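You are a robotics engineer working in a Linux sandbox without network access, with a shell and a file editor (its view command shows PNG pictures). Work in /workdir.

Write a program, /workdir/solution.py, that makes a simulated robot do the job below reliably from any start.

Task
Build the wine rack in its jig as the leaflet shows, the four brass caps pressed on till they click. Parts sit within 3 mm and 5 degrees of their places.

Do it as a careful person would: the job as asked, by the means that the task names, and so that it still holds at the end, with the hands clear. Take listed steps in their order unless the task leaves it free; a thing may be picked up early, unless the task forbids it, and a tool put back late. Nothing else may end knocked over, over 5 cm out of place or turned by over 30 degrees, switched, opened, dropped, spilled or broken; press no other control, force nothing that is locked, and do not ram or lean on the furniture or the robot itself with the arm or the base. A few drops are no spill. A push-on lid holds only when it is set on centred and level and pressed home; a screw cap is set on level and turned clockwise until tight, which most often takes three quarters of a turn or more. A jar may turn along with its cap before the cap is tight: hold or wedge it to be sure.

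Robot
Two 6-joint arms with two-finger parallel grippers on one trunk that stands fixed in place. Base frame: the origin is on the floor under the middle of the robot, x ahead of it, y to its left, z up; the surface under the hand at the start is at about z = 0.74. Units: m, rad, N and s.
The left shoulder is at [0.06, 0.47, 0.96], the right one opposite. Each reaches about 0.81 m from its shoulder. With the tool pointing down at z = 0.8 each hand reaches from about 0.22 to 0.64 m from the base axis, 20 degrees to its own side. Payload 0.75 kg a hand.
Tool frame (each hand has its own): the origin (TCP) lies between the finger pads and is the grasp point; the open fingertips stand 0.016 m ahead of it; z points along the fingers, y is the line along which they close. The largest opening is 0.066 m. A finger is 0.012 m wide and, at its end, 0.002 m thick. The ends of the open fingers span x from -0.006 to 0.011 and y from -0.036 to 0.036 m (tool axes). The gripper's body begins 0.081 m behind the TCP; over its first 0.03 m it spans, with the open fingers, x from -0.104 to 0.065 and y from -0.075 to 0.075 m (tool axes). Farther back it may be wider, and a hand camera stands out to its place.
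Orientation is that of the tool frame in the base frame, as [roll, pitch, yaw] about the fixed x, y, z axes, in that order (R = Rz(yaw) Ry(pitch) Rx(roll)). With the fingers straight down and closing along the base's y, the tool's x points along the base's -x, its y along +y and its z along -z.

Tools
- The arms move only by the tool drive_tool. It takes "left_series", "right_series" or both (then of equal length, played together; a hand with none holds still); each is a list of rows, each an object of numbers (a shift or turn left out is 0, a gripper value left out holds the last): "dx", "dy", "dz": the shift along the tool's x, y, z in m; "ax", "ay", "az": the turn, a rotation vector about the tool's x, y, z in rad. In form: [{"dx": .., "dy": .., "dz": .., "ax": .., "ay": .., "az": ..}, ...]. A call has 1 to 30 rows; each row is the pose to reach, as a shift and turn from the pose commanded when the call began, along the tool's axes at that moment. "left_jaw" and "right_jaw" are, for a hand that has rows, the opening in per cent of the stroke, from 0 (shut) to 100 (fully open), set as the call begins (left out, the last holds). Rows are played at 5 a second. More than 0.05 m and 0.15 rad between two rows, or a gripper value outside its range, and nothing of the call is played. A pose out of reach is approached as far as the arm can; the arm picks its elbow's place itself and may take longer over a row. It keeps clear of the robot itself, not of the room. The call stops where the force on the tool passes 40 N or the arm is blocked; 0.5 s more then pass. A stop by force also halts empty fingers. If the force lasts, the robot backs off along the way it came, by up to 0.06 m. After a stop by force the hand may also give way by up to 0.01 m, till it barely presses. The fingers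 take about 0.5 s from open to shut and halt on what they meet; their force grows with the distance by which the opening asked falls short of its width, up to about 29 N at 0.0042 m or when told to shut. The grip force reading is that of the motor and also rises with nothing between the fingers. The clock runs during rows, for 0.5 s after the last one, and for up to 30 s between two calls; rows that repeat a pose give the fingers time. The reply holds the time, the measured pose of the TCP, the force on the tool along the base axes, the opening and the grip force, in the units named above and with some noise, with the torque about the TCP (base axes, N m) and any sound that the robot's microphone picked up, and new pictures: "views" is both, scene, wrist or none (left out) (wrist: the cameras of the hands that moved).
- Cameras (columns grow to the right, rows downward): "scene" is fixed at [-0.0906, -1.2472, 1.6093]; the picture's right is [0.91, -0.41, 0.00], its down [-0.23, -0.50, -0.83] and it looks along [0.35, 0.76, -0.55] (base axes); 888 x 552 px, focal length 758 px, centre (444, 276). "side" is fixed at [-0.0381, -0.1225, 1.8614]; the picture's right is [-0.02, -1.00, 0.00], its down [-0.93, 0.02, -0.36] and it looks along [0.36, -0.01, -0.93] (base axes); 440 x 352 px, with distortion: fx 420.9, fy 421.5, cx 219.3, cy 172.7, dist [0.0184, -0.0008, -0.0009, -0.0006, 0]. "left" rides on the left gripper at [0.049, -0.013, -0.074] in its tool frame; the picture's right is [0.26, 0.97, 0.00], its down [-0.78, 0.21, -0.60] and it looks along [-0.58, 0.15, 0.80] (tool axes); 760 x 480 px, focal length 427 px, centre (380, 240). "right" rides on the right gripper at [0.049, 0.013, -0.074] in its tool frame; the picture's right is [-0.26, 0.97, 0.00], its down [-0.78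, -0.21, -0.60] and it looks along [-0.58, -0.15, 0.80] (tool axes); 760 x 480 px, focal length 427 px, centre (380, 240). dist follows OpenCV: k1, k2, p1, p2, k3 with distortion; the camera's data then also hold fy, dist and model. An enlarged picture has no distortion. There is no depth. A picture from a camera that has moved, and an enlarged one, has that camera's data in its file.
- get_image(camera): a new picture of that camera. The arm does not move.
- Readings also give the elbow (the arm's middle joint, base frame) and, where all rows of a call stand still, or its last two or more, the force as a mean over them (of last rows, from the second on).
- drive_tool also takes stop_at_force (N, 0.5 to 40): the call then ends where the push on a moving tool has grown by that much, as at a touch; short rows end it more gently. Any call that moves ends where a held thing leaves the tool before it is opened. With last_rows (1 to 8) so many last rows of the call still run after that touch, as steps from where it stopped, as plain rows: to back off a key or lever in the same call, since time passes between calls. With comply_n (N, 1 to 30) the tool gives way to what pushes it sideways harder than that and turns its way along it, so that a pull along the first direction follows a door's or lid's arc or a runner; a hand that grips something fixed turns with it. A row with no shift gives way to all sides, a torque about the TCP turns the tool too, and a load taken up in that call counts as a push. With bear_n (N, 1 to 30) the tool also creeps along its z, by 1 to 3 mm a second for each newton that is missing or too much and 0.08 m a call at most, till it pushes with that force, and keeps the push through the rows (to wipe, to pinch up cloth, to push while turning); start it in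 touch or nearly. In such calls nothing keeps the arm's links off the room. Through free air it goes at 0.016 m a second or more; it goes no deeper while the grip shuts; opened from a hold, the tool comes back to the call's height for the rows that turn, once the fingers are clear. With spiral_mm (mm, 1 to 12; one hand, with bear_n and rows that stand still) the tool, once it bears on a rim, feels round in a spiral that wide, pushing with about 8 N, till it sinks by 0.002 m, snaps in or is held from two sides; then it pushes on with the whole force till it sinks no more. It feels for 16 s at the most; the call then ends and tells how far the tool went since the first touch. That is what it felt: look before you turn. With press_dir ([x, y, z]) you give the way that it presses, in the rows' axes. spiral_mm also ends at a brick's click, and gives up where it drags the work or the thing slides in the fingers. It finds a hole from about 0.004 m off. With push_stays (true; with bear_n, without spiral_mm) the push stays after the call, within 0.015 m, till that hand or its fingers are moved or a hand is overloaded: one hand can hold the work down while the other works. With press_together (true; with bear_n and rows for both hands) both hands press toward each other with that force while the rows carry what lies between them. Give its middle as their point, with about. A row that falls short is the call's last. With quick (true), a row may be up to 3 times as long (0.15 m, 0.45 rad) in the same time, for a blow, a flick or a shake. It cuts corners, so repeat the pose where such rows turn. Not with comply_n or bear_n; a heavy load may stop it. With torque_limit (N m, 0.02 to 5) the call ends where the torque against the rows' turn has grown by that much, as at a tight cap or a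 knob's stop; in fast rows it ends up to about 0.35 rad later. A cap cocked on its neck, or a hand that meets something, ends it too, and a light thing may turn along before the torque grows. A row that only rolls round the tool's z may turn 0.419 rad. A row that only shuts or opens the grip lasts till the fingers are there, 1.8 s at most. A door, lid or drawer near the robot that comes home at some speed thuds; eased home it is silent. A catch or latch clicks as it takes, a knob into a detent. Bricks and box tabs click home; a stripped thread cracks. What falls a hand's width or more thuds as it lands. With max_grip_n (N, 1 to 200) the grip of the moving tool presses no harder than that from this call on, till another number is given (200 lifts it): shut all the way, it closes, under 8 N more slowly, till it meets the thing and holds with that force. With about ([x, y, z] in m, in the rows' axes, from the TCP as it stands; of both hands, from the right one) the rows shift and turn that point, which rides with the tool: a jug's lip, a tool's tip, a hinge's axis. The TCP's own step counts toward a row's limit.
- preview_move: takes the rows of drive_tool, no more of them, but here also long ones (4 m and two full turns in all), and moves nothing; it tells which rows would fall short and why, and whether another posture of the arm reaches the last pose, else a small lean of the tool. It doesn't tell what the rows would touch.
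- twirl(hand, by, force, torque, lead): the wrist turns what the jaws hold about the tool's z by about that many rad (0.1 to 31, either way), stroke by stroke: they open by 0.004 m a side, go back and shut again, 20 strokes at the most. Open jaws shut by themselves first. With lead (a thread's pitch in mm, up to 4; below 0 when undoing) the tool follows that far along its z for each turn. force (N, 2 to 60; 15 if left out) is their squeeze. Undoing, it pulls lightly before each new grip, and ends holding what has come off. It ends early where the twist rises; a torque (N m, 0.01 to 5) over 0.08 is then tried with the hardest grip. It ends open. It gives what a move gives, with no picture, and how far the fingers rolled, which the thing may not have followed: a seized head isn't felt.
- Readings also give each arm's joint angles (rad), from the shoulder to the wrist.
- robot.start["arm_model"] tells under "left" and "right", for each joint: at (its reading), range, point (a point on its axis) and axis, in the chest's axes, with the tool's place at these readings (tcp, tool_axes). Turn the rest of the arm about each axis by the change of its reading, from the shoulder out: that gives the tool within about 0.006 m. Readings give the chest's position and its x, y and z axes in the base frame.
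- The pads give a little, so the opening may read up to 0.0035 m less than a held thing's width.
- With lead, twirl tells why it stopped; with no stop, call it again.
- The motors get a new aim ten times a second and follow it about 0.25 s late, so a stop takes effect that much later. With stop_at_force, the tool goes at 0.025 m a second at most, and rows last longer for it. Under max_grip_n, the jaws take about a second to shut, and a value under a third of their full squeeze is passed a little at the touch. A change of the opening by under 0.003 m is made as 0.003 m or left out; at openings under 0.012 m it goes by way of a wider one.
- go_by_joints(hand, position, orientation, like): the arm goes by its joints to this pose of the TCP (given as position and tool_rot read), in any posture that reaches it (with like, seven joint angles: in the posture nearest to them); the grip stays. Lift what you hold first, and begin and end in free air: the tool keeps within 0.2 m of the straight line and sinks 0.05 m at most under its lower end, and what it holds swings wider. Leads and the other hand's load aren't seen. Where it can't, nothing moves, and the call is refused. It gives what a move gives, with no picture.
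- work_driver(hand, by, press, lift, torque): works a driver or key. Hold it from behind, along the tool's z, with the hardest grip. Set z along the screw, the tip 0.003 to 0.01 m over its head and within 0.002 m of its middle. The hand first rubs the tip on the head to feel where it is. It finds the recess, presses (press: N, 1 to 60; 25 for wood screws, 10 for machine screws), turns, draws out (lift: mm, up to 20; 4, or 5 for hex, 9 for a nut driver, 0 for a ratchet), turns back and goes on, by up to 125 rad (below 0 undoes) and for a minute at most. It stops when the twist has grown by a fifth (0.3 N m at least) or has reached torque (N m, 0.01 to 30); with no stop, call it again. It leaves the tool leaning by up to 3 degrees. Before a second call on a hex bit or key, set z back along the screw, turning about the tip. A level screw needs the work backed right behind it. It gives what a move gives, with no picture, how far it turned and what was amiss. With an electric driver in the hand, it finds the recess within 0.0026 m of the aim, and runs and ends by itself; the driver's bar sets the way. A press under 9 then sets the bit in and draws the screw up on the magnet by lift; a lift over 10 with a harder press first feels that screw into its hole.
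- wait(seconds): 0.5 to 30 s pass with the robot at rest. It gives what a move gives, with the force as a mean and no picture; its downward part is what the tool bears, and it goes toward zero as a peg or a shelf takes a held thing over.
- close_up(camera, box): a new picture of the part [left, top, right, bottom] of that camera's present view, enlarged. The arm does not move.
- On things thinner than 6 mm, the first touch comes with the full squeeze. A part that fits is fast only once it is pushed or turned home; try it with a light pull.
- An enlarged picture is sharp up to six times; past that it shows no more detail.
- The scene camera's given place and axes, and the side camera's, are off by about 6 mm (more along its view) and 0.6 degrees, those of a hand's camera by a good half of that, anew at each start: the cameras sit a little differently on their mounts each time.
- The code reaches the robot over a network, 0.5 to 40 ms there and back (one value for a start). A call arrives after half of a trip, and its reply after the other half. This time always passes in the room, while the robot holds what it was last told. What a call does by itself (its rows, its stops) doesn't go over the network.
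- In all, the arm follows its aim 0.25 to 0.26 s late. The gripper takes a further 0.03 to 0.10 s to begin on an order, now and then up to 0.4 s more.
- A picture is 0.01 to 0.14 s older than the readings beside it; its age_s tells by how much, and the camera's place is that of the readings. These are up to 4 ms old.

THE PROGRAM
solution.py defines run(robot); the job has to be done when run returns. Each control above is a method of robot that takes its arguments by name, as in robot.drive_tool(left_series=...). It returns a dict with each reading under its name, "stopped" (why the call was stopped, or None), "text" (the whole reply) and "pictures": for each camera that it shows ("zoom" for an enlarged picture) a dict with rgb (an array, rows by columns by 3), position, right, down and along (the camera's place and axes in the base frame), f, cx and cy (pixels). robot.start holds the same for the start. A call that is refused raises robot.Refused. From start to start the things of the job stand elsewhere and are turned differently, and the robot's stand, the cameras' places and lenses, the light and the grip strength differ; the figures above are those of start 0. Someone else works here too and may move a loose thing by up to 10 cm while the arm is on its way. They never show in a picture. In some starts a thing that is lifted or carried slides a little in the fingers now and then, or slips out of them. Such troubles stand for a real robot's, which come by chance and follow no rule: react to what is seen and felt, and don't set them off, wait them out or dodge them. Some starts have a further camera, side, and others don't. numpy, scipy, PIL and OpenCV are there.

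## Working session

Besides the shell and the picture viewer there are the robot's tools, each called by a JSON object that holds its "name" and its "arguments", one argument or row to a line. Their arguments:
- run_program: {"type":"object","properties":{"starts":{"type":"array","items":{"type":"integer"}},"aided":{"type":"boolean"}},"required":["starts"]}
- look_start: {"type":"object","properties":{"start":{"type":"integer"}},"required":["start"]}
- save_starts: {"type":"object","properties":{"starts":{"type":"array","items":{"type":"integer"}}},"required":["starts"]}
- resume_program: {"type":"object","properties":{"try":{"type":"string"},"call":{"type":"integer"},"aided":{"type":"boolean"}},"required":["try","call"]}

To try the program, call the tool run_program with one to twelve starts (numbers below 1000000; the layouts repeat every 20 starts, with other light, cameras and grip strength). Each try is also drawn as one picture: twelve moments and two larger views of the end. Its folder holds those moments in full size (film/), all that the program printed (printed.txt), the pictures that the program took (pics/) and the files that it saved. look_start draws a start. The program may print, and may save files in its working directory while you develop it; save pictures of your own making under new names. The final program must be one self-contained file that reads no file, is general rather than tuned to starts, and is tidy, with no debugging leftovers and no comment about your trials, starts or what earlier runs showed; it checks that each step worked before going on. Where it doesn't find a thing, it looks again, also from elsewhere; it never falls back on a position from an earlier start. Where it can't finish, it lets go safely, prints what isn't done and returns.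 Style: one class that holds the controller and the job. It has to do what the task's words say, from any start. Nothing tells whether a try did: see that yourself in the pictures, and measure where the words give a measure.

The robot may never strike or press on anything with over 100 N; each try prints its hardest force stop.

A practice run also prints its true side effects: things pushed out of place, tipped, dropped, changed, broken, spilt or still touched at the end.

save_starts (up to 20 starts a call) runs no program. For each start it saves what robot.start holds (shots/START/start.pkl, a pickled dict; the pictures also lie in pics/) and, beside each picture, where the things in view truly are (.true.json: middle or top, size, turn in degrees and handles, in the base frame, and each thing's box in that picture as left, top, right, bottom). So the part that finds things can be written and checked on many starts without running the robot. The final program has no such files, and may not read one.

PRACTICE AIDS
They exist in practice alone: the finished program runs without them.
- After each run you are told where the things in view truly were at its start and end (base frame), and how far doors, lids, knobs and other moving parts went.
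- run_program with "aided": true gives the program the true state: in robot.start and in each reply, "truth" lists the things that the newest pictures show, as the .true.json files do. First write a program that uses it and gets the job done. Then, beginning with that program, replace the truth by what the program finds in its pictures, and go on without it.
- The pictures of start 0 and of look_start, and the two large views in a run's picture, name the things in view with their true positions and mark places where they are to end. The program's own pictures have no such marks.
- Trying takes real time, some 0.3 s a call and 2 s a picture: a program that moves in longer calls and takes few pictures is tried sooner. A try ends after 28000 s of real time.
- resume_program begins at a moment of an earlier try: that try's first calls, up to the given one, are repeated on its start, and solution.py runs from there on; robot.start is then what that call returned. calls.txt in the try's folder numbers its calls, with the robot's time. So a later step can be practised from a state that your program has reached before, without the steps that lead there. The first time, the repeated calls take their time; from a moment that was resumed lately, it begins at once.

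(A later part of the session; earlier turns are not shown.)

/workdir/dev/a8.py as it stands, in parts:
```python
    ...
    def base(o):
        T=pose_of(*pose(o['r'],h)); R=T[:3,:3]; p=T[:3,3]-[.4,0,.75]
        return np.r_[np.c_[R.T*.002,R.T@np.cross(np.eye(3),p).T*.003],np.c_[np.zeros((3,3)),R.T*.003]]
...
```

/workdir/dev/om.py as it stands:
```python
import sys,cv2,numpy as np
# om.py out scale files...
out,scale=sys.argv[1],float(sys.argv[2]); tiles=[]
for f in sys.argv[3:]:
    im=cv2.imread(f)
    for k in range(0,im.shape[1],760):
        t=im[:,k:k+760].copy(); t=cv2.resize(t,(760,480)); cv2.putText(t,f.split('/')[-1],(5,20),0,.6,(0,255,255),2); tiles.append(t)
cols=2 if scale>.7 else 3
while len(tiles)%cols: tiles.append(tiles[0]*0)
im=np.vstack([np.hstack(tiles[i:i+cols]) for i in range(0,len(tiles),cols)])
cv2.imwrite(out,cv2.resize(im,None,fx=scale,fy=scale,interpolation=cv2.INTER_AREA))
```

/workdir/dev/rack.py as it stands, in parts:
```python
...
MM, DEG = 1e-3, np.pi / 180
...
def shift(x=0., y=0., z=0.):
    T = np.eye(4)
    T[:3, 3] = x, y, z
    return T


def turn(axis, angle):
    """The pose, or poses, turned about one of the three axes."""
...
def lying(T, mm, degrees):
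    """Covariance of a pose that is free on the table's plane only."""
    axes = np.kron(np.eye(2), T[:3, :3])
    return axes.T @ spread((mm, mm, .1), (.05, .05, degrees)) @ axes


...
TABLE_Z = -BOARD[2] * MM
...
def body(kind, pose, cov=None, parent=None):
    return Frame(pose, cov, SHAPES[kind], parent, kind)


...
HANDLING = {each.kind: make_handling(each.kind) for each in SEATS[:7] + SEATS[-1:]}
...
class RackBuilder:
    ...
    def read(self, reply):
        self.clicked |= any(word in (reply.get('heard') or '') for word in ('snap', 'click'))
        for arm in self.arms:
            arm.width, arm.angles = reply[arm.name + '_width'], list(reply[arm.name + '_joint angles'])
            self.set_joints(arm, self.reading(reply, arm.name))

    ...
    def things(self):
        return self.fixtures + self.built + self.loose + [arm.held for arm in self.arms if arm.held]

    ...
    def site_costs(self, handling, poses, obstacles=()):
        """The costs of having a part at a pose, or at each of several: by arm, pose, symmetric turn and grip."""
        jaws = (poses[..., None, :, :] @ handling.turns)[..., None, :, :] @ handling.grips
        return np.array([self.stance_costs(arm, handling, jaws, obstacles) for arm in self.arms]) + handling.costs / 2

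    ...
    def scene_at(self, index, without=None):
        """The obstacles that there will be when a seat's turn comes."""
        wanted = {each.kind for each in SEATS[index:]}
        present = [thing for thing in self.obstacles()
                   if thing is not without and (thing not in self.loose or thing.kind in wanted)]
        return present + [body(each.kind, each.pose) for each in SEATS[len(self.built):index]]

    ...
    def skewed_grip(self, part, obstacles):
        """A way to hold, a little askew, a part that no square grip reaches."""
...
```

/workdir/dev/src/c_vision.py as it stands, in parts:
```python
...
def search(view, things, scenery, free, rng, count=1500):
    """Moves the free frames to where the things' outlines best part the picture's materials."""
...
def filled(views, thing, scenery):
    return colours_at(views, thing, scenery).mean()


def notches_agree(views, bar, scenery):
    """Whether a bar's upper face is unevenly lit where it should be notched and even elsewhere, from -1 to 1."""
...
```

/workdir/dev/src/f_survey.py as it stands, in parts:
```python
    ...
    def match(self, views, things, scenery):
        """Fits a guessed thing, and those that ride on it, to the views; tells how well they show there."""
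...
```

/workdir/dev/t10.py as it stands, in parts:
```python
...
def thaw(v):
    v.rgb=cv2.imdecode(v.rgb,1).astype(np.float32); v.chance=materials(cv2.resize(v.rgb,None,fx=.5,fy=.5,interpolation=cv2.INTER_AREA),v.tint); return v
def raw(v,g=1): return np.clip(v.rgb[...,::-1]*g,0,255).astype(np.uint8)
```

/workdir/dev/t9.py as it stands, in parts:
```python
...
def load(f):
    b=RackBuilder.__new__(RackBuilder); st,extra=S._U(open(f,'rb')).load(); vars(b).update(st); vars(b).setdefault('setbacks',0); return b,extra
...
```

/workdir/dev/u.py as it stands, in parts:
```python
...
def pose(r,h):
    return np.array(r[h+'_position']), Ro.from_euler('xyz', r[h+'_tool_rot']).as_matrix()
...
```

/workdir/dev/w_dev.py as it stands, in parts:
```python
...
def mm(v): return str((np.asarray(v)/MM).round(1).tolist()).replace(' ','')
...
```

```bash
cd /workdir; python3 - <<'E'
import pickle,numpy as np
A=pickle.load(open('runs/021_start19/all.pkl','rb'))
for n,name,wall,kw,rep,cams in A:
    if 59<=n<=66 or 695<=n<=713:
        if 'right_position' in rep: print(n,name,rep.get('time'),rep['right_position'],rep['right_tool_rot'],rep['right_contact_force'],rep.get('right_width'),rep.get('right_grip_force'),rep.get('heard'))
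E
cd dev; python3 om.py m1.png 0.9 ../runs/021_start19/o0696.jpg ../runs/021_start19/o0707.jpg ../runs/021_start19/o0713.jpg; grep -n "CAP_\|^CAP" src/b_shapes.py | head; grep -n "cap" src/b_shapes.py
```

```text
59 go_by_joints 112.3 [0.6009, -0.1273, 0.7967] [3.075, -0.609, 0.278] [7.4, 7.2, -1.1] 0.0321 0.1 None
61 drive_tool 114.4 [0.6136, -0.1239, 0.7794] [3.102, -0.606, 0.26] [-1.7, -0.8, -1.4] 0.0321 0.1 None
62 drive_tool 116.0 [0.626, -0.1208, 0.7625] [3.096, -0.611, 0.262] [9.0, 6.4, -2.1] 0.0321 0.1 None
63 drive_tool 117.3 [0.6253, -0.1206, 0.7616] [3.101, -0.611, 0.263] [11.0, 9.0, -2.8] 0.0 17.6 None
64 drive_tool 119.5 [0.6257, -0.1209, 0.7618] [3.1, -0.613, 0.263] [1.1, 0.8, -1.0] 0.0321 0.0 None
65 drive_tool 121.5 [0.6008, -0.1288, 0.7993] [3.1, -0.618, 0.262] [1.4, -0.1, -1.6] 0.0321 0.0 None
66 drive_tool 128.6 [0.5989, -0.1276, 0.797] [3.096, -0.606, 0.267] [2.7, 2.7, -1.7] 0.0321 0.1 None
695 go_by_joints 1218.3 [0.6315, -0.5005, 0.8013] [3.124, -0.271, 0.525] [-2.5, 1.4, -1.1] 0.0321 0.1 None
697 drive_tool 1220.1 [0.6385, -0.4973, 0.7821] [3.122, -0.279, 0.531] [12.9, -1.8, -1.5] 0.0321 0.0 None
698 drive_tool 1221.6 [0.6449, -0.4962, 0.7632] [3.121, -0.279, 0.531] [0.8, 0.1, -2.6] 0.0321 0.1 None
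699 drive_tool 1222.8 [0.6456, -0.4938, 0.7635] [3.122, -0.279, 0.532] [7.8, -0.1, -2.4] 0.0321 0.1 None
700 drive_tool 1224.0 [0.6433, -0.4942, 0.7594] [3.126, -0.27, 0.532] [8.2, 0.1, -4.9] 0.0321 0.0 None
701 drive_tool 1225.1 [0.6447, -0.4939, 0.7653] [3.121, -0.281, 0.531] [13.8, -1.1, -1.9] 0.0321 0.1 None
702 drive_tool 1226.5 [0.6458, -0.4941, 0.7682] [3.119, -0.284, 0.531] [-6.4, 1.2, 0.6] 0.0 18.1 None
703 drive_tool 1228.7 [0.6458, -0.4941, 0.7683] [3.119, -0.284, 0.531] [-2.3, 0.3, -0.8] 0.0321 0.0 None
704 drive_tool 1230.6 [0.6333, -0.5018, 0.8085] [3.115, -0.281, 0.533] [8.5, -0.3, -1.8] 0.0321 0.1 None
705 drive_tool 1234.1 [0.6326, -0.5008, 0.8034] [3.126, -0.271, 0.53] [-10.0, 1.4, -2.4] 0.0321 0.0 None
706 go_by_joints 1234.8 [0.6328, -0.5008, 0.8037] [3.126, -0.271, 0.53] [-7.4, 0.9, -2.1] 0.0321 0.0 None
708 drive_tool 1236.8 [0.6433, -0.4992, 0.7822] [3.119, -0.277, 0.525] [-3.1, 0.0, -2.4] 0.0321 0.1 None
709 drive_tool 1237.9 [0.6427, -0.4967, 0.7828] [3.119, -0.278, 0.532] [14.1, -1.0, -2.1] 0.0321 0.0 None
710 drive_tool 1239.5 [0.6489, -0.4936, 0.7601] [3.122, -0.278, 0.527] [15.0, -2.0, -3.6] 0.0321 0.1 None
711 drive_tool 1240.8 [0.6488, -0.494, 0.76] [3.121, -0.276, 0.529] [9.1, -1.5, 0.0] 0.0204 23.1 None
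712 drive_tool 1242.6 [0.6374, -0.5005, 0.7953] [3.124, -0.267, 0.529] [8.7, -1.6, -2.1] 0.0204 23.2 None
6:CAP_RADIUS, CAP_HEIGHT = 11, 13
147:    profile = [(CAP_RADIUS, 0), (CAP_RADIUS, CAP_HEIGHT - 2.5), (CAP_RADIUS - 1.5, CAP_HEIGHT)]
145:def cap_shape():
146:    """A cap along z about the middle of its open end."""
160:SHAPES = dict(jig=jig_shape(), holder=holder_shape(), post=post_shape(), cap=cap_shape(),
```

View /workdir/dev/m1.png

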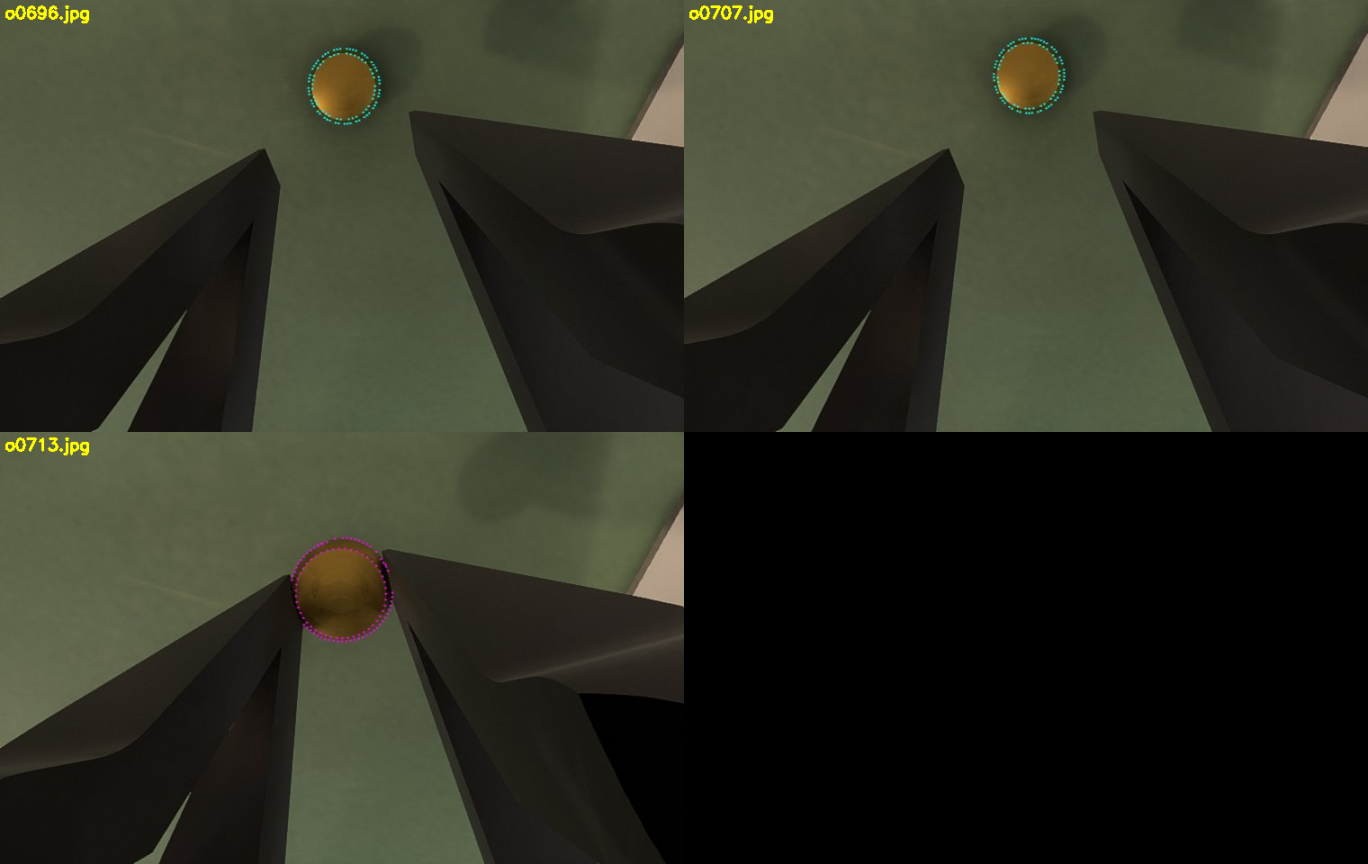

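```bash
cd /workdir; python3 - <<'E'
import re,glob,numpy as np,pickle
rows=[]
for f in sorted(glob.glob('runs/02[01]_start*/dbg.txt')):
    L=open(f).read().split('\n'); kind=None
    A={a[0]:a for a in pickle.load(open(f.replace('dbg.txt','all.pkl'),'rb'))}
    for i,l in enumerate(L):
        m=re.search(r'PLAN \d+ (\w+) (\w+) cost \S+ tilt (\S+)',l)
        if m: kind,arm,tilt=m[1],m[2],float(m[3])
        if 'take True' in l and kind=='cap':
            m=re.search(r'part (\[.*?\])',L[i-1]); s=re.search(r'^(\d+).*settle True (\d) \[(\[.*?\])',L[i-2])
            if m and s:
                n=int(s[1]); d=(np.array(A[n+1][4][arm+'_position'])-A[n][4][arm+'_position'])*1e3
                rows.append([tilt,*eval(m[1]),int(s[2]),*eval(s[3]),*d,float(l.split()[-1])])
R=np.array(rows); np.set_printoptions(precision=1,suppress=True,linewidth=150)
print(len(R)); print('tilt, part xyz, tries, miss xyz, creep xyz, width'); print(R.mean(0)); print(R.std(0)); print(R.min(0)); print(R.max(0))
print(R[np.argsort(-R[:,3])[:12]])
print(R[np.argsort(R[:,3])[:6]])
E
```

```text
118
tilt, part xyz, tries, miss xyz, creep xyz, width
[16.7  0.2 -0.2 -0.7  1.6 -0.2  0.1  0.   0.2  0.   0.2 20.7]
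[22.7  0.7  0.2  1.   0.9  0.5  0.5  0.6  0.4  0.5  0.5  0.3]
[-48.   -2.5  -1.1  -3.9   1.   -1.6  -0.9  -1.3  -1.   -1.2  -0.7  20. ]
[40.   1.6  0.4  2.3  4.   1.1  1.7  1.6  1.6  2.1  2.4 21.3]
[[-36.   -0.9  -0.6   2.3   1.    0.3  -0.5  -0.1   0.   -0.1   0.   20.8]
 [-35.   -0.4  -0.3   2.    4.    0.2   0.5   1.1   0.    0.1   0.2  20.6]
 [ 30.    0.1   0.    1.7   4.   -1.   -0.5  -1.    1.6  -0.8   0.5  20.9]
 [ 36.    1.   -0.3   1.4   4.   -1.6   1.7  -0.5  -0.8   2.1  -0.7  20.5]
 [ 24.   -0.3  -0.    1.2   3.   -0.1   0.1  -0.2   0.1   0.1   0.2  21.1]
 [ 18.   -0.1  -0.3   1.    2.    0.    1.    0.3  -0.3   0.8   0.   21.1]
 [ 36.   -0.3   0.2   0.8   1.    0.4   0.2  -0.4   0.1  -0.8   0.6  21.1]
 [ 36.    0.1  -0.3   0.7   1.   -0.2   0.7   0.5   0.3   0.5  -0.3  21. ]
 [ 30.   -0.6  -0.    0.7   2.    0.3  -0.1   0.1   0.2  -0.2   0.1  21. ]
 [ 30.   -0.   -0.2   0.5   1.   -0.7   0.   -0.1   0.    0.1   0.2  21.1]
 [ 18.   -0.3  -0.4   0.5   1.    0.7   0.1   0.2   0.4   0.1   0.2  20.8]
 [ 36.   -0.1  -0.5   0.5   3.   -0.1   1.   -0.2  -0.3   0.6   0.1  20.3]]
[[30.   1.4 -0.6 -3.9  2.  -0.6 -0.1 -0.  -0.4 -0.2 -0.1 21.1]
 [24.   1.5 -0.3 -3.9  1.  -0.5  0.4 -1.2  1.3  0.1  0.4 20.4]
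 [24.   0.7 -0.3 -3.5  2.   0.7  0.2  1.2  0.4  0.   0.1 20.4]
 [24.   1.  -0.2 -3.4  2.  -0.2  0.1  0.   0.2 -0.2  0.  21. ]
 [36.   0.4 -0.4 -3.2  1.   0.3 -0.1 -1.1  0.2  0.1  0.1 20.4]
 [18.   1.  -0.3 -3.1  1.  -0.4  0.   0.6  0.4  0.1  0.1 20.7]]
```

```bash
cd /workdir; cat dev/src/d_arms.py; sed -n 1,30p dev/src/b_shapes.py; sed -n 143,195p dev/src/b_shapes.py; cat dev/t9.py dev/t10.py; ls runs/021_start19/*.pkl | grep -v obs | xargs -n1 basename | tr '\n' ' '
```

```text
# ---------------------------------------------------------------- arm kinematics

UPPER_ARM, FOREARM, HAND = np.array([.05955, 0, .3]), .3, .2
JOINT_AXES = (2, 1, 1, 0, 1, 0)
REACH, STROKE = .6, .066
JOINT_LO, JOINT_HI = np.array([-2.9, -1.3, .3, -2.2, .2, -2.9]), np.array([2.9, 1.19, 2.75, 2.2, 2.05, 2.9])
# What the soft joints lose to weight and to friction (rad), as a constant and for each kg m that they bear.
SAG = np.array([[0, -4.6, -5, -.9, .2, .4], [0, -18.3, -6.2, -83, -53, 0]]) * 1e-3
FRICTION = np.array([[2.2, 10.1, 7.7, 3.1, 3.3, 3.6], [0, 11.2, 0, 0, 0, 0]]) * 1e-3
STIFFNESS = np.array([200, 280, 340, 60, 110, 60])
# Deviations of what an arm's readings leave out: the joints' zeros, its stand, its tool, and a passing rest.
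ARM_ERRORS = np.r_[np.array([1, 1, 1, 2, 2.5, 2.5]) * DEG, np.array([30, 30, 8]) * MM, np.array([.4, .4, 2]) * DEG,
                   [2 * MM] * 3, [1 * DEG] * 3, [.35 * MM] * 3, [.1 * DEG] * 3]


def links(q):
    """The frames of the six joints and of the tool in the shoulder's frame, for one posture or several."""
    q = np.asarray(q)
    offsets = (shift(), shift(), shift(*UPPER_ARM) @ turn(1, -np.pi / 2), shift(FOREARM), shift(), shift())
    frames = [shift()]
    for k, (offset, axis) in enumerate(zip(offsets, JOINT_AXES)):
        frames.append(frames[-1] @ offset @ turn(axis, q[..., k]))
    return frames[1:] + [frames[-1] @ shift(HAND) @ turn(1, np.pi / 2)]


def posture(T, reach=REACH):
    """Joint angles for tool poses in the shoulder's frame, and by how much the wrist falls short of them."""
    wrist = T[..., :3, 3] - HAND * T[..., :3, 2]
    wanted, height = np.hypot(wrist[..., 0], wrist[..., 1]), np.clip(wrist[..., 2], -.5, .5)
    out = np.clip(wanted, .05, np.sqrt(reach ** 2 - height ** 2))
    span, upper, lean = np.hypot(out, height), np.linalg.norm(UPPER_ARM), np.arctan2(out, height)
    waist = np.arctan2(wrist[..., 1], wrist[..., 0])
    shoulder = (lean - np.arccos((upper ** 2 + span ** 2 - FOREARM ** 2) / (2 * upper * span))
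                - np.arctan2(UPPER_ARM[0], UPPER_ARM[2]))
    elbow = lean + np.arccos((FOREARM ** 2 + span ** 2 - upper ** 2) / (2 * FOREARM * span)) - shoulder
    M = turn(1, np.pi / 2 - shoulder - elbow) @ turn(2, -waist) @ T @ turn(1, -np.pi / 2)
    q = np.stack([waist, shoulder, elbow, np.arctan2(M[..., 1, 0], -M[..., 2, 0]),
                  np.arccos(np.clip(M[..., 0, 0], -1, 1)), np.arctan2(M[..., 0, 1], M[..., 0, 2])], -1)
    return q, np.abs(wanted - out)


def rises(frames, point):
    """How fast a point of the arm rises with each joint."""
    return np.array([np.cross(T[:3, axis], point - T[:3, 3])[2] for T, axis in zip(frames, JOINT_AXES)])


def leads(q):
    """How far each joint's command must lie from where it is to go, going down and going up."""
    frames = links(q)
    moment = -(1.3 * rises(frames, frames[2][:3, 3]) * [1, 1, 0, 0, 0, 0] + .6 * rises(frames, frames[4][:3, 3])
               + rises(frames, carry(frames[6], [0, 0, -.11])))
    return SAG[0] + SAG[1] * moment + [[-1], [1]] * (FRICTION[0] + FRICTION[1] * np.abs(moment))


def error_jacobian(q):
    """How a step of the tool, in its own axes, follows from the arm's errors (see ARM_ERRORS)."""
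    *joints, tool = links(q)
    axes = np.array([T[:3, axis] for T, axis in zip(joints, JOINT_AXES)])
    levers = tool[:3, 3] - np.array([T[:3, 3] for T in joints])
    J = np.block([[np.cross(axes, levers).T, np.eye(3), np.cross(np.eye(3), tool[:3, 3]).T],
                  [axes.T, np.zeros((3, 3)), np.eye(3)]])
    return np.c_[np.kron(np.eye(2), tool[:3, :3].T) @ J, np.eye(6), np.eye(6)]


def strain(q):
    """A cost that grows near the joints' limits, a straight elbow and a straight wrist; infinite beyond them."""
    room = np.minimum(q - JOINT_LO, JOINT_HI - q)
    cost = (np.maximum(1 - room / [.3, .3, .7, 1.2, .4, .4], 0) ** 2).sum(-1)
    return np.where((room < 0).any(-1), np.inf, cost)


def percent(width):
    return float(np.clip(width / STROKE * 100, 0, 100))


def hand_balls(width):
    """Balls that cover the hand at an opening, in the tool's axes: centres and radii."""
    tip = np.array([[x, y, z] for s in (0, 1) for t in (0, 1)
                    for x, y, z in (((-8.8, 21.4)[s], 17.9 * t, -34), ((-.8, 10.5)[s], 2.6 * t, 13))])
    finger = np.r_[skin(tip, 8), skin(box((-18, 0, -66), (30, 24, -42)), 16)] * MM + [0, width / 2, 0]
    palm = np.concatenate([skin(box(np.add(lo, 6), np.subtract(hi, 6)), 20) for lo, hi in PALM]) * MM
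    finger_radii = np.interp(finger[:, 2], [-.04, 0], [3 * MM, 0])
    return np.r_[finger, finger * [1, -1, 1], palm], np.r_[finger_radii, finger_radii, np.full(len(palm), 12 * MM)]


# ---------------------------------------------------------------- solid models (sizes in mm)

TABLE, PLY, OAK, DARK, STOP, BRASS, ROBOT, BEECH, CARD = range(9)
PITCH, BAR_LENGTH, BAR_WIDTH, BAR_HEIGHT, NOTCH = 104, 252, 19.8, 18, 20.8
POST_RADIUS, POST_LENGTH, TENON_RADIUS, LOWER_TENON, UPPER_TENON = 9.95, 105, 4, 17, 26
CAP_RADIUS, CAP_HEIGHT = 11, 13
BOARD, HOLDER, HOLDER_HOLES = (270, 280, 8), (36, 200, 22), (-75, -25, 25, 75)
TABLE_Z = -BOARD[2] * MM


def box(lo, hi):
    return np.array([[x, y, z] for x in (lo[0], hi[0]) for y in (lo[1], hi[1]) for z in (lo[2], hi[2])], float)


def skin(corners, gap):
    """Points about gap apart over the faces of a six-sided block whose corners are ordered as by box."""
    corners = np.reshape(corners, (2, 2, 2, 3))
    lengths = [np.linalg.norm(np.diff(corners, axis=k), axis=-1).max() for k in range(3)]
    shares = [np.linspace(0, 1, int(length / gap) + 2) for length in lengths]
    points = np.einsum('ai,bj,ck,ijkn->abcn', *[np.c_[1 - s, s] for s in shares], corners)
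    outside = np.ones(points.shape[:3], bool)
    outside[1:-1, 1:-1, 1:-1] = False
    return points[outside]


def oblong(x, y, hx, hy, z):
    return np.array([[x - hx, y - hy, z], [x + hx, y - hy, z], [x + hx, y + hy, z], [x - hx, y + hy, z]], float)


def ring(radius, z, x=0, y=0, n=24):


def cap_shape():
    """A cap along z about the middle of its open end."""
    profile = [(CAP_RADIUS, 0), (CAP_RADIUS, CAP_HEIGHT - 2.5), (CAP_RADIUS - 1.5, CAP_HEIGHT)]
    return turned_shape([(BRASS, profile)], [(0, 0, 0)])


def finger_shape(side):
    """A finger in the tool's axes, its pad on the plane y = 0."""
    loops = [oblong(x, side * thick / 2, half, thick / 2, z)
             for x, half, thick, z in ((6.3, 15.1, 17.9, -34), (4.75, 5.05, 1.3, 16))]
    knuckle = [[x, side * y, z] for y in (0, 26)
               for x, z in ((21, -36), (29, -47), (31.5, -55), (29, -62), (20, -70), (-22, -70), (-22, -60), (-9, -36))]
    return make_shape([(ROBOT, np.concatenate(loops)), (ROBOT, np.array(knuckle))], block_edges(loops)[1:])


SHAPES = dict(jig=jig_shape(), holder=holder_shape(), post=post_shape(), cap=cap_shape(),
              rail=bar_shape(OAK, (1, 1, 1), True), cross=bar_shape(OAK, (-1, 1, -1), True),
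              middle=bar_shape(DARK, (-1, 1, -1), False), key=bar_shape(DARK, (-1, -1, -1), False))
BARS = ('rail', 'cross', 'middle', 'key')
PALM = (((-27, -75, -110), (27, 75, -79)), ((-30, -30, -200), (30, 30, -110)),
        ((-106, -24, -138), (-30, 24, -78)), ((27, -26, -98), (65, 26, -66)))


def body(kind, pose, cov=None, parent=None):
    return Frame(pose, cov, SHAPES[kind], parent, kind)


def box_distance(points, lo, hi):
    x, y, z = [np.abs(points[..., k] - (lo[k] + hi[k]) / 2) - (hi[k] - lo[k]) / 2 for k in range(3)]
    outside = np.sqrt(np.maximum(x, 0) ** 2 + np.maximum(y, 0) ** 2 + np.maximum(z, 0) ** 2)
    return outside + np.minimum(np.maximum(np.maximum(x, y), z), 0)


def clearance(points, radii, obstacles, enough=.02):
    """For each set of balls, the least distance from them to the obstacles, up to enough."""
    least = np.full(len(points), enough)
    for first in range(0, len(radii), 64):
        group, reach = points[:, first:first + 64], radii[first:first + 64]
        middle = group.mean(1)
        size = (np.linalg.norm(group - middle[:, None], axis=2) + reach).max(1)
        for obstacle in obstacles:
            back, shape = inverse(world(obstacle)), obstacle.shape
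            near = np.flatnonzero((box_distance(carry(back, middle), shape.lo, shape.hi) < size + least) & (least > -.01))
            if len(near):
                local = carry(back, group[near])
                i, j = np.nonzero(box_distance(local, shape.lo, shape.hi) < reach + least[near, None])
                distance = np.min([box_distance(local[i, j], *limits) for limits in shape.boxes], 0) - reach[j]
                np.minimum.at(least, near[i], distance)
    return least


import sys,pickle,time,os
sys.path.insert(0,'..')
from solution import *
import solution as S
np.set_printoptions(suppress=True,linewidth=200)
def load(f):
    b=RackBuilder.__new__(RackBuilder); st,extra=S._U(open(f,'rb')).load(); vars(b).update(st); vars(b).setdefault('setbacks',0); return b,extra
def held_case(f):
    b,_=load(f); b.lost=[]; m=b.plan(); arm,part=m.arm,m.part
    arm.q=b.joints_for(arm,lifted(part.kind,part.pose@m.grip))[0]; arm.width=HANDLING[part.kind].width; b.pose_arm(arm)
    b.loose.remove(part); part.pose=inverse(m.grip); part.parent=arm.grip; arm.grip.pose=shift(); arm.held=part
    h=HANDLING[part.kind]; t=m.target
    st=t.pose@h.turns@m.grip; turned=h.turns[b.stance_costs(arm,h,st,b.obstacles(),8).argmin()]
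    goal=b.joints_for(arm,shift(z=t.depth+.025)@t.pose@turned@m.grip)[0]
    return b,arm,goal
CASES=[('15',541),('15',593),('15',687),('5',637),('16',844),('17',549)]
if __name__=='__main__':
  for s,n in CASES:
    b,arm,goal=held_case('../runs/019_start%s/state%d.pkl'%(s,n))
    T=world(arm.jaws); print(s,n,arm.name,mm(T[:3,3]),'z',T[:3,2].round(2),'x',T[:3,0].round(2))
    for name,d in(('up',lambda k:shift(z=k)@T),('back',lambda k:T@shift(z=-k))):
        q=b.joints_for(arm,np.array([d(k) for k in np.arange(0,.2,.025)]))[0]
        print('  ',name,mm(b.room(arm,q,arm.width,b.obstacles(),arm.held)))
    t=time.process_time(); p=b.route(arm,goal,arm.width); print('  route',None if p is None else len(p),round(time.process_time()-t,2))
from t9 import *
def obs(run,n):
    b,(views,part,th)=load('../runs/%s/obs%d.pkl'%(run,n))
    for v in views: thaw(v)
    b.lost=getattr(b,'lost',[])
    return b,views,part,th
def thaw(v):
    v.rgb=cv2.imdecode(v.rgb,1).astype(np.float32); v.chance=materials(cv2.resize(v.rgb,None,fx=.5,fy=.5,interpolation=cv2.INTER_AREA),v.tint); return v
def raw(v,g=1): return np.clip(v.rgb[...,::-1]*g,0,255).astype(np.uint8)
all.pkl drives.pkl state127.pkl state159.pkl state186.pkl state217.pkl state248.pkl state281.pkl state312.pkl state351.pkl state384.pkl state419.pkl state447.pkl state480.pkl state510.pkl state525.pkl state55.pkl state557.pkl state590.pkl state621.pkl state65.pkl state653.pkl state692.pkl state704.pkl state747.pkl state784.pkl state831.pkl state879.pkl state925.pkl views127.pkl views525.pkl views831.pkl views879.pkl views925.pkl 
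```

```bash
cd /workdir/dev; cat > a25.py <<'E'
from t9 import *
b,_=load('../runs/021_start19/state127.pkl')
caps=[p for p in b.loose if p.kind=='cap']
print([mm(c.pose[:3,3]) for c in caps],'holder',mm(b.holder.pose[:3,3]))
c=max(caps,key=lambda c:c.pose[0,3])
for a in b.arms: print(a.name,mm(a.base.pose[:3,3]),mm(np.linalg.norm((a.base.pose-c.pose)[:2,3])))
print('walls',[(mm(k.pose[:2,3]),mm(k.shape.hi[1])) for k in b.keep_out])
obs=b.scene_at(0,c); h=HANDLING['cap']
print('no obstacles',b.site_costs(h,c.pose).min((1,2)))
for name,o in (('table',[b.table]),('jig',[b.table,b.jig]),('holder',[b.table,b.holder]),('posts',[b.table]+[p for p in b.loose if p.kind=='post']),('walls',[b.table]+b.keep_out),('all',obs)):
    print(name,b.site_costs(h,c.pose,o).min((1,2)))
print('skew',b.skewed_grip(c,obs)[1].min((1,2)))
for x in range(270,150,-10):
    row=''
    for y in range(260,-270,-20):
        v=b.site_costs(h,shift(x*MM,y*MM,TABLE_Z),obs).min(); row+='  . ' if v==np.inf else '%3.0f '%v
    print(x,row)
E
python3 a25.py
```

```text
['[171.7,-143.0,-8.1]', '[170.9,-314.3,-8.0]', '[187.1,-411.5,-8.0]', '[248.1,-9.4,-8.0]'] holder [182.7,100.4,13.9]
left [-404.8,556.7,215.4] 864.1
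right [-410.0,-386.2,206.4] 758.4
walls [('[165.0,-700.0]', '140.0'), ('[160.0,-560.0]', '40.0'), ('[165.0,-520.0]', '20.0'), ('[250.0,-500.0]', '20.0'), ('[240.0,-480.0]', '80.0'), ('[245.0,-400.0]', '100.0'), ('[250.0,-300.0]', '1000.0')]
no obstacles [       inf 0.95468685]
table [inf inf]
jig [inf inf]
holder [inf inf]
posts [inf inf]
walls [inf inf]
all [inf inf]
skew [inf inf]
270   .   .   .   .   .   .   .   .   .   .   .   .   .   .   .   .   .   .   .   .   .   .   .   .   .   .   . 
260   .   .   .   .   .   .   .   .   .   .   .   .   .   .   .   .   .   .   .   .   .   .   .   .   .   .   . 
250   .   .   .   .   .   .   .   .   .   .   .   .   .   .   .   .   .   .   2   2   2   2   2   2   2   2   2 
240   1   2   .   .   .   .   .   .   .   .   .   .   .   .   .   .   2   1   1   1   1   1   0   0   0   0   0 
230   1   1   1   .   .   .   .   .   .   .   .   .   .   .   .   2   1   1   1   1   1   0   0   0   0   0   0 
220   1   1   1   .   .   .   .   .   .   .   .   .   .   .   2   1   1   1   1   1   0   0   0   0   0   0   0 
210   1   1   1   .   .   .   .   .   .   .   .   .   .   .   2   1   1   1   0   0   0   0   0   0   0   0   0 
200   1   1   1   .   .   .   .   .   .   .   .   .   .   .   1   1   1   0   0   0   0   0   0   0   0   0   0 
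190   0   1   1   .   .   .   .   .   .   .   .   .   .   .   1   1   0   0   0   0   0   1   0   0   0   0   0 
180   1   1   1   .   .   .   .   .   .   .   .   .   .   .   1   0   0   0   0   0   0   2   0   0   0   0   0 
170   .   .   .   .   .   .   .   .   .   .   .   .   .   1   1   0   0   0   0   1   0   0   0   0   0   0   0 
160   .   .   .   1   .   2   .   .   .   .   .   .   2   1   0   0   0   0   0   1   0   0   0   0   0   0   0 
```

```bash
cd /workdir; python3 - <<'E'
import pickle,numpy as np,glob
for f in sorted(glob.glob('runs/0[12][0189]_start*/all.pkl')):
    try: A=pickle.load(open(f,'rb'))
    except Exception as e: continue
    for arm in('left','right'):
        held=None
        for n,name,wall,kw,rep,cams in A:
            w=rep.get(arm+'_width')
            if w is None: continue
            j=kw.get(arm+'_jaw')
            if j is not None and j>0: held=None
            elif j==0 and w>.012: held=(n,rep['time'],rep[arm+'_position'][2]); last=rep
            elif held and w<.01:
                print(f.split('/')[1],arm,'grip',held,'lost',n,rep['time'],'dt %.1f'%(rep['time']-held[1]),'prev t %.1f'%(last['time']-held[1]),'dz %.0f'%((rep[arm+'_position'][2]-held[2])*1e3),name,rep.get('heard'),(rep.get('stopped') or '')[:50]); held=None
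            last=rep
E
```

```text
019_start15 right grip (219, 432.1, 0.7579) lost 222 436.4 dt 4.3 prev t 1.6 dz 38 drive_tool None stopped in row 5 (right hand): the held thing left
020_start36 right grip (100, 179.9, 0.7606) lost 101 181.7 dt 1.8 prev t 0.0 dz 36 drive_tool None stopped in row 5 (right hand): the held thing left
021_start23 left grip (106, 187.7, 0.7575) lost 107 189.6 dt 1.9 prev t 0.0 dz 36 drive_tool None stopped in row 5 (left hand): the held thing left 
021_start23 right grip (227, 371.6, 0.7576) lost 228 373.4 dt 1.8 prev t 0.0 dz 36 drive_tool None stopped in row 5 (right hand): the held thing left
021_start29 left grip (280, 479.2, 0.7565) lost 281 481.1 dt 1.9 prev t 0.0 dz 36 drive_tool None stopped in row 5 (left hand): the held thing left 
021_start29 left grip (588, 998.7, 0.7594) lost 591 1003.8 dt 5.1 prev t 1.8 dz 162 drive_tool None stopped in row 5 (left hand): the held thing left 
021_start36 left grip (229, 377.8, 0.7563) lost 235 389.1 dt 11.3 prev t 8.7 dz 140 drive_tool None stopped in row 7 (left hand): the held thing left 
021_start36 right grip (177, 298.4, 0.7597) lost 180 302.8 dt 4.4 prev t 1.7 dz 41 drive_tool None stopped in row 6 (right hand): the held thing left
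```

```bash
cd /workdir; grep -E 'PLAN|LOSE|survey|STOP|HEARD|failed|ASIDE|LETGO|EXC' runs/021_start36/dbg.txt | sed -n 1,24p | cut -c1-200; ls runs/021_start36/views*.pkl; cat dev/src/c_vision.py | sed -n '/^def colours_at/,$p'; sed -n '/^def bar_shape/,/^def jig_shape/p' dev/src/b_shapes.py
```

```text
54 70 survey [] []
54 70 PLAN 0 cap right cost 2.5 tilt -36 roll 0 at [0.0,0.0,9.0] from [154.6,-111.7,-8.0] to [-160.0,44.0,-8.0] 5.6s
75 129 PLAN 0 rail right cost 1.6 tilt 36 roll 0 at [-52.0,0.0,1.0] from [-78.6,-383.9,1.0] to [104.0,0.0,9.0] 5.3s
105 178 PLAN 1 rail right cost 0.0 tilt 6 roll 0 at [20.0,0.0,-0.5] from [-152.2,-284.9,0.9] to [-104.0,0.0,9.0] 2.5s
139 232 PLAN 2 cross left cost 0.0 tilt 6 roll 0 at [-20.0,0.0,-0.5] from [28.2,309.5,1.0] to [0.0,104.0,9.0] 3.5s
171 285 PLAN 3 cross right cost 0.0 tilt 6 roll 0 at [20.0,0.0,-0.5] from [20.2,-299.8,0.9] to [0.0,-104.0,9.0] 2.5s
180 303    STOP stopped in row 6 (right hand): the held thing left the tool; the commanded pose is now the
180 303   travel failed right [-0.27 -0.09  0.18  0.01  0.01  0.94]
180 303  LOSE cross [27.9,-265.5,42.5]
193 323 survey [] []
193 323 PLAN 3 cross right cost 0.0 tilt 6 roll 0 at [20.0,0.0,-0.5] from [-28.3,-272.5,0.6] to [0.0,-104.0,9.0] 2.4s
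223 365 PLAN 4 middle left cost 0.2 tilt 24 roll 0 at [20.0,0.0,0.6] from [79.1,272.8,0.6] to [0.0,0.0,9.0] 1.6s
235 389    STOP stopped in row 7 (left hand): the held thing left the tool; the commanded pose is now the 
235 389   travel failed left [ 0.82 -0.39  0.36 -0.89  0.09 -3.41]
235 389  LOSE middle [76.4,263.1,139.9]
245 401 survey ['middle'] [('key', '[52.7,314.1,1.0]')]
254 417 survey ['middle'] [('key', '[52.9,314.0,1.0]')]
263 434 survey ['middle'] [('key', '[52.9,314.1,1.0]')]
272 452 survey ['middle'] [('key', '[52.9,314.4,1.0]')]
272 452 PLAN 4 middle right cost 0.4 tilt -24 roll 0 at [-36.0,0.0,0.6] from [70.8,-278.8,0.0] to [0.0,0.0,9.0] 0.5s
317 527 survey ['middle'] [('key', '[52.9,314.4,0.9]')]
326 543 survey ['middle'] [('key', '[53.0,314.2,0.9]')]
335 560 survey ['middle'] [('key', '[53.1,314.2,1.0]')]
344 577 survey ['middle'] [('key', '[53.1,314.2,1.0]')]
runs/021_start36/views1005.pkl
runs/021_start36/views1014.pkl
runs/021_start36/views1071.pkl
runs/021_start36/views1080.pkl
runs/021_start36/views1089.pkl
runs/021_start36/views1098.pkl
runs/021_start36/views1107.pkl
runs/021_start36/views1116.pkl
runs/021_start36/views1125.pkl
runs/021_start36/views1134.pkl
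runs/021_start36/views1143.pkl
runs/021_start36/views1152.pkl
runs/021_start36/views1161.pkl
runs/021_start36/views1170.pkl
runs/021_start36/views1225.pkl
runs/021_start36/views1234.pkl
runs/021_start36/views1243.pkl
runs/021_start36/views1252.pkl
runs/021_start36/views193.pkl
runs/021_start36/views245.pkl
runs/021_start36/views254.pkl
runs/021_start36/views263.pkl
runs/021_start36/views272.pkl
runs/021_start36/views317.pkl
runs/021_start36/views326.pkl
runs/021_start36/views335.pkl
runs/021_start36/views344.pkl
runs/021_start36/views387.pkl
runs/021_start36/views396.pkl
runs/021_start36/views405.pkl
runs/021_start36/views414.pkl
runs/021_start36/views459.pkl
runs/021_start36/views468.pkl
runs/021_start36/views477.pkl
runs/021_start36/views486.pkl
runs/021_start36/views529.pkl
runs/021_start36/views538.pkl
runs/021_start36/views547.pkl
runs/021_start36/views556.pkl
runs/021_start36/views600.pkl
runs/021_start36/views609.pkl
runs/021_start36/views618.pkl
runs/021_start36/views627.pkl
runs/021_start36/views669.pkl
runs/021_start36/views678.pkl
runs/021_start36/views687.pkl
runs/021_start36/views833.pkl
runs/021_start36/views842.pkl
runs/021_start36/views851.pkl
runs/021_start36/views860.pkl
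runs/021_start36/views915.pkl
runs/021_start36/views924.pkl
runs/021_start36/views933.pkl
runs/021_start36/views942.pkl
runs/021_start36/views951.pkl
runs/021_start36/views960.pkl
runs/021_start36/views969.pkl
runs/021_start36/views978.pkl
runs/021_start36/views987.pkl
runs/021_start36/views996.pkl
def colours_at(views, thing, scenery):
    """For points of a thing that should show in the views, the probability that they have its colour."""
    chances = [np.zeros(1)]
    for view in views:
        pixel, depth = project(view, carry(world(thing), thing.shape.filling))
        pixel = pixel[(depth > .02) & (pixel > 0).all(1) & (pixel < view.size - 2).all(1)]
        _, material, owner = cast(view, pixel, scenery)
        shows = owner == scenery.index(thing)
        column, row = (pixel[shows] / 2).astype(int).T
        chances.append(view.chance[row, column, material[shows]])
    return np.concatenate(chances)


def filled(views, thing, scenery):
    return colours_at(views, thing, scenery).mean()


def notches_agree(views, bar, scenery):
    """Whether a bar's upper face is unevenly lit where it should be notched and even elsewhere, from -1 to 1."""
    T, total = world(bar), 0
    up = np.round(T[2, :3])
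    along, across = np.meshgrid(np.arange(-17, 18) * MM, np.array([-7, -6, 6, 7]) * MM)
    patch = along[..., None] * [1, 0, 0] + across[..., None] * np.cross(up, [1, 0, 0]) + up * bar.shape.hi
    for mark, notch in zip(bar.shape.marks, bar.shape.notches):
        votes = []
        for view in views:
            pixel, depth = project(view, carry(T, mark + patch))
            if (depth > .02).all() and (pixel > 0).all() and (pixel < view.size - 1).all():
                if (cast(view, pixel[:, ::4].reshape(-1, 2), scenery)[0] > depth[:, ::4].ravel() - 3 * MM).all():
                    light = tone(cv2.remap(view.rgb, pixel.astype(np.float32), None, cv2.INTER_LINEAR))[..., 0].mean(0)
                    light -= np.linspace(light[:3].mean(), light[-3:].mean(), len(light))
                    votes.append(np.clip(np.log(light.std() / .07 + 1e-6), -1, 1))
        total += (1 if up[2] * notch >= 0 else -1) * sum(votes) / (len(votes) + .3) / 3
    return total


MAP_CELL = 4 * MM
MAP_GRID = np.stack(np.meshgrid(np.arange(-.4, .44, MAP_CELL), np.arange(-.7, .7, MAP_CELL), indexing='ij'), -1)


def table_map(views, scenery, z):
    """The materials as seen from above at height z, leaving out what the scenery explains or hides."""
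    points = np.dstack([MAP_GRID, np.full(MAP_GRID.shape[:2], z)])
    total, weights = np.zeros((*MAP_GRID.shape[:2], len(COLOURS))), 1e-6
    for view in views:
        pixels, size = pixel_grid(view, 4)
        free = (cast(view, pixels, scenery)[2] < 0).reshape(size).astype(np.float32)
        pixel, depth = project(view, points)
        at = (pixel + .5).astype(np.float32)
        sight = points - world(view.camera)[:3, 3]
        weight = cv2.remap(cv2.erode(free, None), at / 4 - .5, None, cv2.INTER_NEAREST) * (depth > .02)
        weight = (weight * sight[..., 2] ** 6 / (sight ** 2).sum(-1) ** 4).astype(np.float32)[..., None]
        total, weights = total + weight * cv2.remap(view.chance, at / 2 - .5, None, cv2.INTER_LINEAR), weights + weight
    return total / weights


def oblongs(inside, around, length, width, yaws, count):
    """The likeliest places in a map for an oblong of one material amid another: scores and poses, best first."""
    n = int(np.hypot(length, width) / 2 * MM / MAP_CELL) + 4
    offsets = np.mgrid[-n:n + 1, -n:n + 1].transpose(1, 2, 0) * MAP_CELL / MM
    best, best_yaw, cores = np.zeros(inside.shape), np.zeros(inside.shape, int), []
    for k, yaw in enumerate(yaws):
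        beyond = (np.abs(offsets @ turn(2, yaw)[:2, :2]) - [length / 2, width / 2]).max(-1)
        core, rim = beyond < -1, (beyond > 2) & (beyond < 11)
        within, without = [cv2.filter2D(chance, -1, np.float32(mask / mask.sum()), borderType=cv2.BORDER_CONSTANT)
                           for chance, mask in ((inside, core), (around, rim))]
        score = within * (.3 + .7 * without)
        best_yaw[score > best], best = k, np.maximum(best, score)
        cores.append(np.argwhere(core) - n)
    peaks = np.argwhere((best == cv2.dilate(best, np.ones((5, 5)))) & (best > .13))
    found, taken = [], np.zeros(inside.shape, bool)
    for i, j in peaks[np.argsort(-best[tuple(peaks.T)])][:20 * count]:
        cells = tuple(np.clip(cores[best_yaw[i, j]] + [i, j], 0, np.array(inside.shape) - 1).T)
        if taken[cells].mean() < .15:
            taken[cells] = True
            found.append((best[i, j], shift(*MAP_GRID[i, j]) @ turn(2, yaws[best_yaw[i, j]])))
    return found[:count]


def bar_shape(material, notches, holes):
    """A bar along x about its middle; notches are 1 for up and -1 for down."""
    end, side, top, half, bevel = BAR_LENGTH / 2, BAR_WIDTH / 2, BAR_HEIGHT / 2, NOTCH / 2, 1
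    places = (-PITCH, 0, PITCH)
    profile = []
    for up in (-1, 1):
        wall = ((half + bevel, top), (half, top - bevel), (half, 0))
        cuts = [(x + s * u, up * z) for x, notch in zip(places, notches) if notch == up
                for s in (-1, 1) for u, z in wall[::-s]]
        profile += [(-end, up * top), *cuts, (end, up * top)][::-up]
    near, far = [np.array([[x, y, z] for x, z in profile], float) for y in (-side, side)]
    run = unit(np.roll(near, -1, 0) - near)
    face = np.c_[run[:, 2], run[:, 1], -run[:, 0]]
    edges = [np.stack([p, np.roll(p, -1, 0), face, np.tile([0., y, 0], (len(p), 1))], 1)
             for p, y in ((near, -1), (far, 1))]
    edges.append(np.stack([near, far, face, np.roll(face, 1, 0)], 1))
    if holes:
        edges += [hole_edges(4.55, 0 if notches[0] == up else up * top, x, 0, up)
                  for x in (-PITCH, PITCH) for up in (-1, 1)]
    limits = [-end, *[x + s * half for x in places for s in (-1, 1)], end]
    pieces = [(material, box((a, -side, -top), (b, side, top))) for a, b in zip(limits[::2], limits[1::2])]
    pieces += [(material, box((x - half, -side, -notch * top), (x + half, side, 0)))
               for x, notch in zip(places, notches)]
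    return make_shape(pieces, edges, marks=[(x, 0, 0) for x in places], notches=notches)


def turned_shape(sections, marks):
    pieces, edges, cones = [], [], []
    for material, profile in sections:
        pieces.append((material, np.concatenate([ring(r, z, n=16) for r, z in profile])))
        edges += block_edges([ring(r, z) for r, z in profile])
        cones += [a + b for a, b in zip(profile, profile[1:])]
    return make_shape(pieces, edges, cones, marks)


def post_shape():
    """A post along z about its lower shoulder."""
    R, r, low, high = POST_RADIUS, TENON_RADIUS, -LOWER_TENON, POST_LENGTH + UPPER_TENON
    return turned_shape([(OAK, [(R - 1, 0), (R, 1), (R, POST_LENGTH - 1), (R - 1, POST_LENGTH)]),
                         (BEECH, [(r - 1.2, low), (r, low + 1.2), (r, 0)]),
                         (BEECH, [(r, POST_LENGTH), (r, high - 1.2), (r - 1.2, high)])],
                        [(0, 0, -10), (0, 0, high - 10)])


def cap_shape():
    """A cap along z about the middle of its open end."""
    profile = [(CAP_RADIUS, 0), (CAP_RADIUS, CAP_HEIGHT - 2.5), (CAP_RADIUS - 1.5, CAP_HEIGHT)]
    return turned_shape([(BRASS, profile)], [(0, 0, 0)])


def finger_shape(side):
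    """A finger in the tool's axes, its pad on the plane y = 0."""
    loops = [oblong(x, side * thick / 2, half, thick / 2, z)
             for x, half, thick, z in ((6.3, 15.1, 17.9, -34), (4.75, 5.05, 1.3, 16))]
    knuckle = [[x, side * y, z] for y in (0, 26)
               for x, z in ((21, -36), (29, -47), (31.5, -55), (29, -62), (20, -70), (-22, -70), (-22, -60), (-9, -36))]
    return make_shape([(ROBOT, np.concatenate(loops)), (ROBOT, np.array(knuckle))], block_edges(loops)[1:])


SHAPES = dict(jig=jig_shape(), holder=holder_shape(), post=post_shape(), cap=cap_shape(),
              rail=bar_shape(OAK, (1, 1, 1), True), cross=bar_shape(OAK, (-1, 1, -1), True),
              middle=bar_shape(DARK, (-1, 1, -1), False), key=bar_shape(DARK, (-1, -1, -1), False))
BARS = ('rail', 'cross', 'middle', 'key')
PALM = (((-27, -75, -110), (27, 75, -79)), ((-30, -30, -200), (30, 30, -110)),
        ((-106, -24, -138), (-30, 24, -78)), ((27, -26, -98), (65, 26, -66)))


def body(kind, pose, cov=None, parent=None):
    return Frame(pose, cov, SHAPES[kind], parent, kind)


def box_distance(points, lo, hi):
    x, y, z = [np.abs(points[..., k] - (lo[k] + hi[k]) / 2) - (hi[k] - lo[k]) / 2 for k in range(3)]
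    outside = np.sqrt(np.maximum(x, 0) ** 2 + np.maximum(y, 0) ** 2 + np.maximum(z, 0) ** 2)
    return outside + np.minimum(np.maximum(np.maximum(x, y), z), 0)


def clearance(points, radii, obstacles, enough=.02):
    """For each set of balls, the least distance from them to the obstacles, up to enough."""
    least = np.full(len(points), enough)
    for first in range(0, len(radii), 64):
        group, reach = points[:, first:first + 64], radii[first:first + 64]
        middle = group.mean(1)
        size = (np.linalg.norm(group - middle[:, None], axis=2) + reach).max(1)
        for obstacle in obstacles:
            back, shape = inverse(world(obstacle)), obstacle.shape
            near = np.flatnonzero((box_distance(carry(back, middle), shape.lo, shape.hi) < size + least) & (least > -.01))
            if len(near):
                local = carry(back, group[near])
                i, j = np.nonzero(box_distance(local, shape.lo, shape.hi) < reach + least[near, None])
                distance = np.min([box_distance(local[i, j], *limits) for limits in shape.boxes], 0) - reach[j]
                np.minimum.at(least, near[i], distance)
    return least
```

```bash
cd /workdir/dev; cat > a26.py <<'E'
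from t10 import *
b,views=load('../runs/021_start36/views245.pkl'); [thaw(v) for v in views]
ims=[raw(v,1.6) for v in views]
while len(ims)%2: ims.append(ims[0]*0)
cv2.imwrite('m1.png',np.vstack([np.hstack(ims[i:i+2]) for i in range(0,len(ims),2)]))
for kind in('middle','key'):
  for roll in range(4):
    best=[]
    for yaw in (0,):
        pose=shift(.0527,.3141,TABLE_Z+(9 if roll%2==0 else 9.9)*MM)
        out=[]
        for yaw in np.arange(0,180,3):
            g=body(kind,pose@turn(2,yaw*DEG)@turn(0,roll*90*DEG)); out.append(filled(views,g,b.things()+[g]))
        yaw=np.argmax(out)*3
        p=pose@turn(2,yaw*DEG)@turn(0,roll*90*DEG); g=body(kind,p,lying(p,10,2))
        s=b.match(views,[g],b.things()); print(kind,roll,yaw,round(s,2),round(notches_agree(views,g,b.things()+[g]),2),mm(g.pose[:3,3]))
E
python3 a26.py
```

```text
middle 0 99 0.33 -0.86 [52.8,314.2,1.0]
middle 1 99 0.56 0.24 [52.6,313.6,1.9]
middle 2 99 0.91 0.86 [52.8,314.1,1.0]
middle 3 99 0.59 0.26 [52.5,313.9,1.9]
key 0 99 0.57 -0.26 [52.7,314.1,1.0]
key 1 99 0.56 0.25 [52.6,313.7,1.9]
key 2 99 0.66 0.26 [52.7,314.2,1.0]
key 3 99 0.58 0.25 [52.6,313.6,1.9]
```

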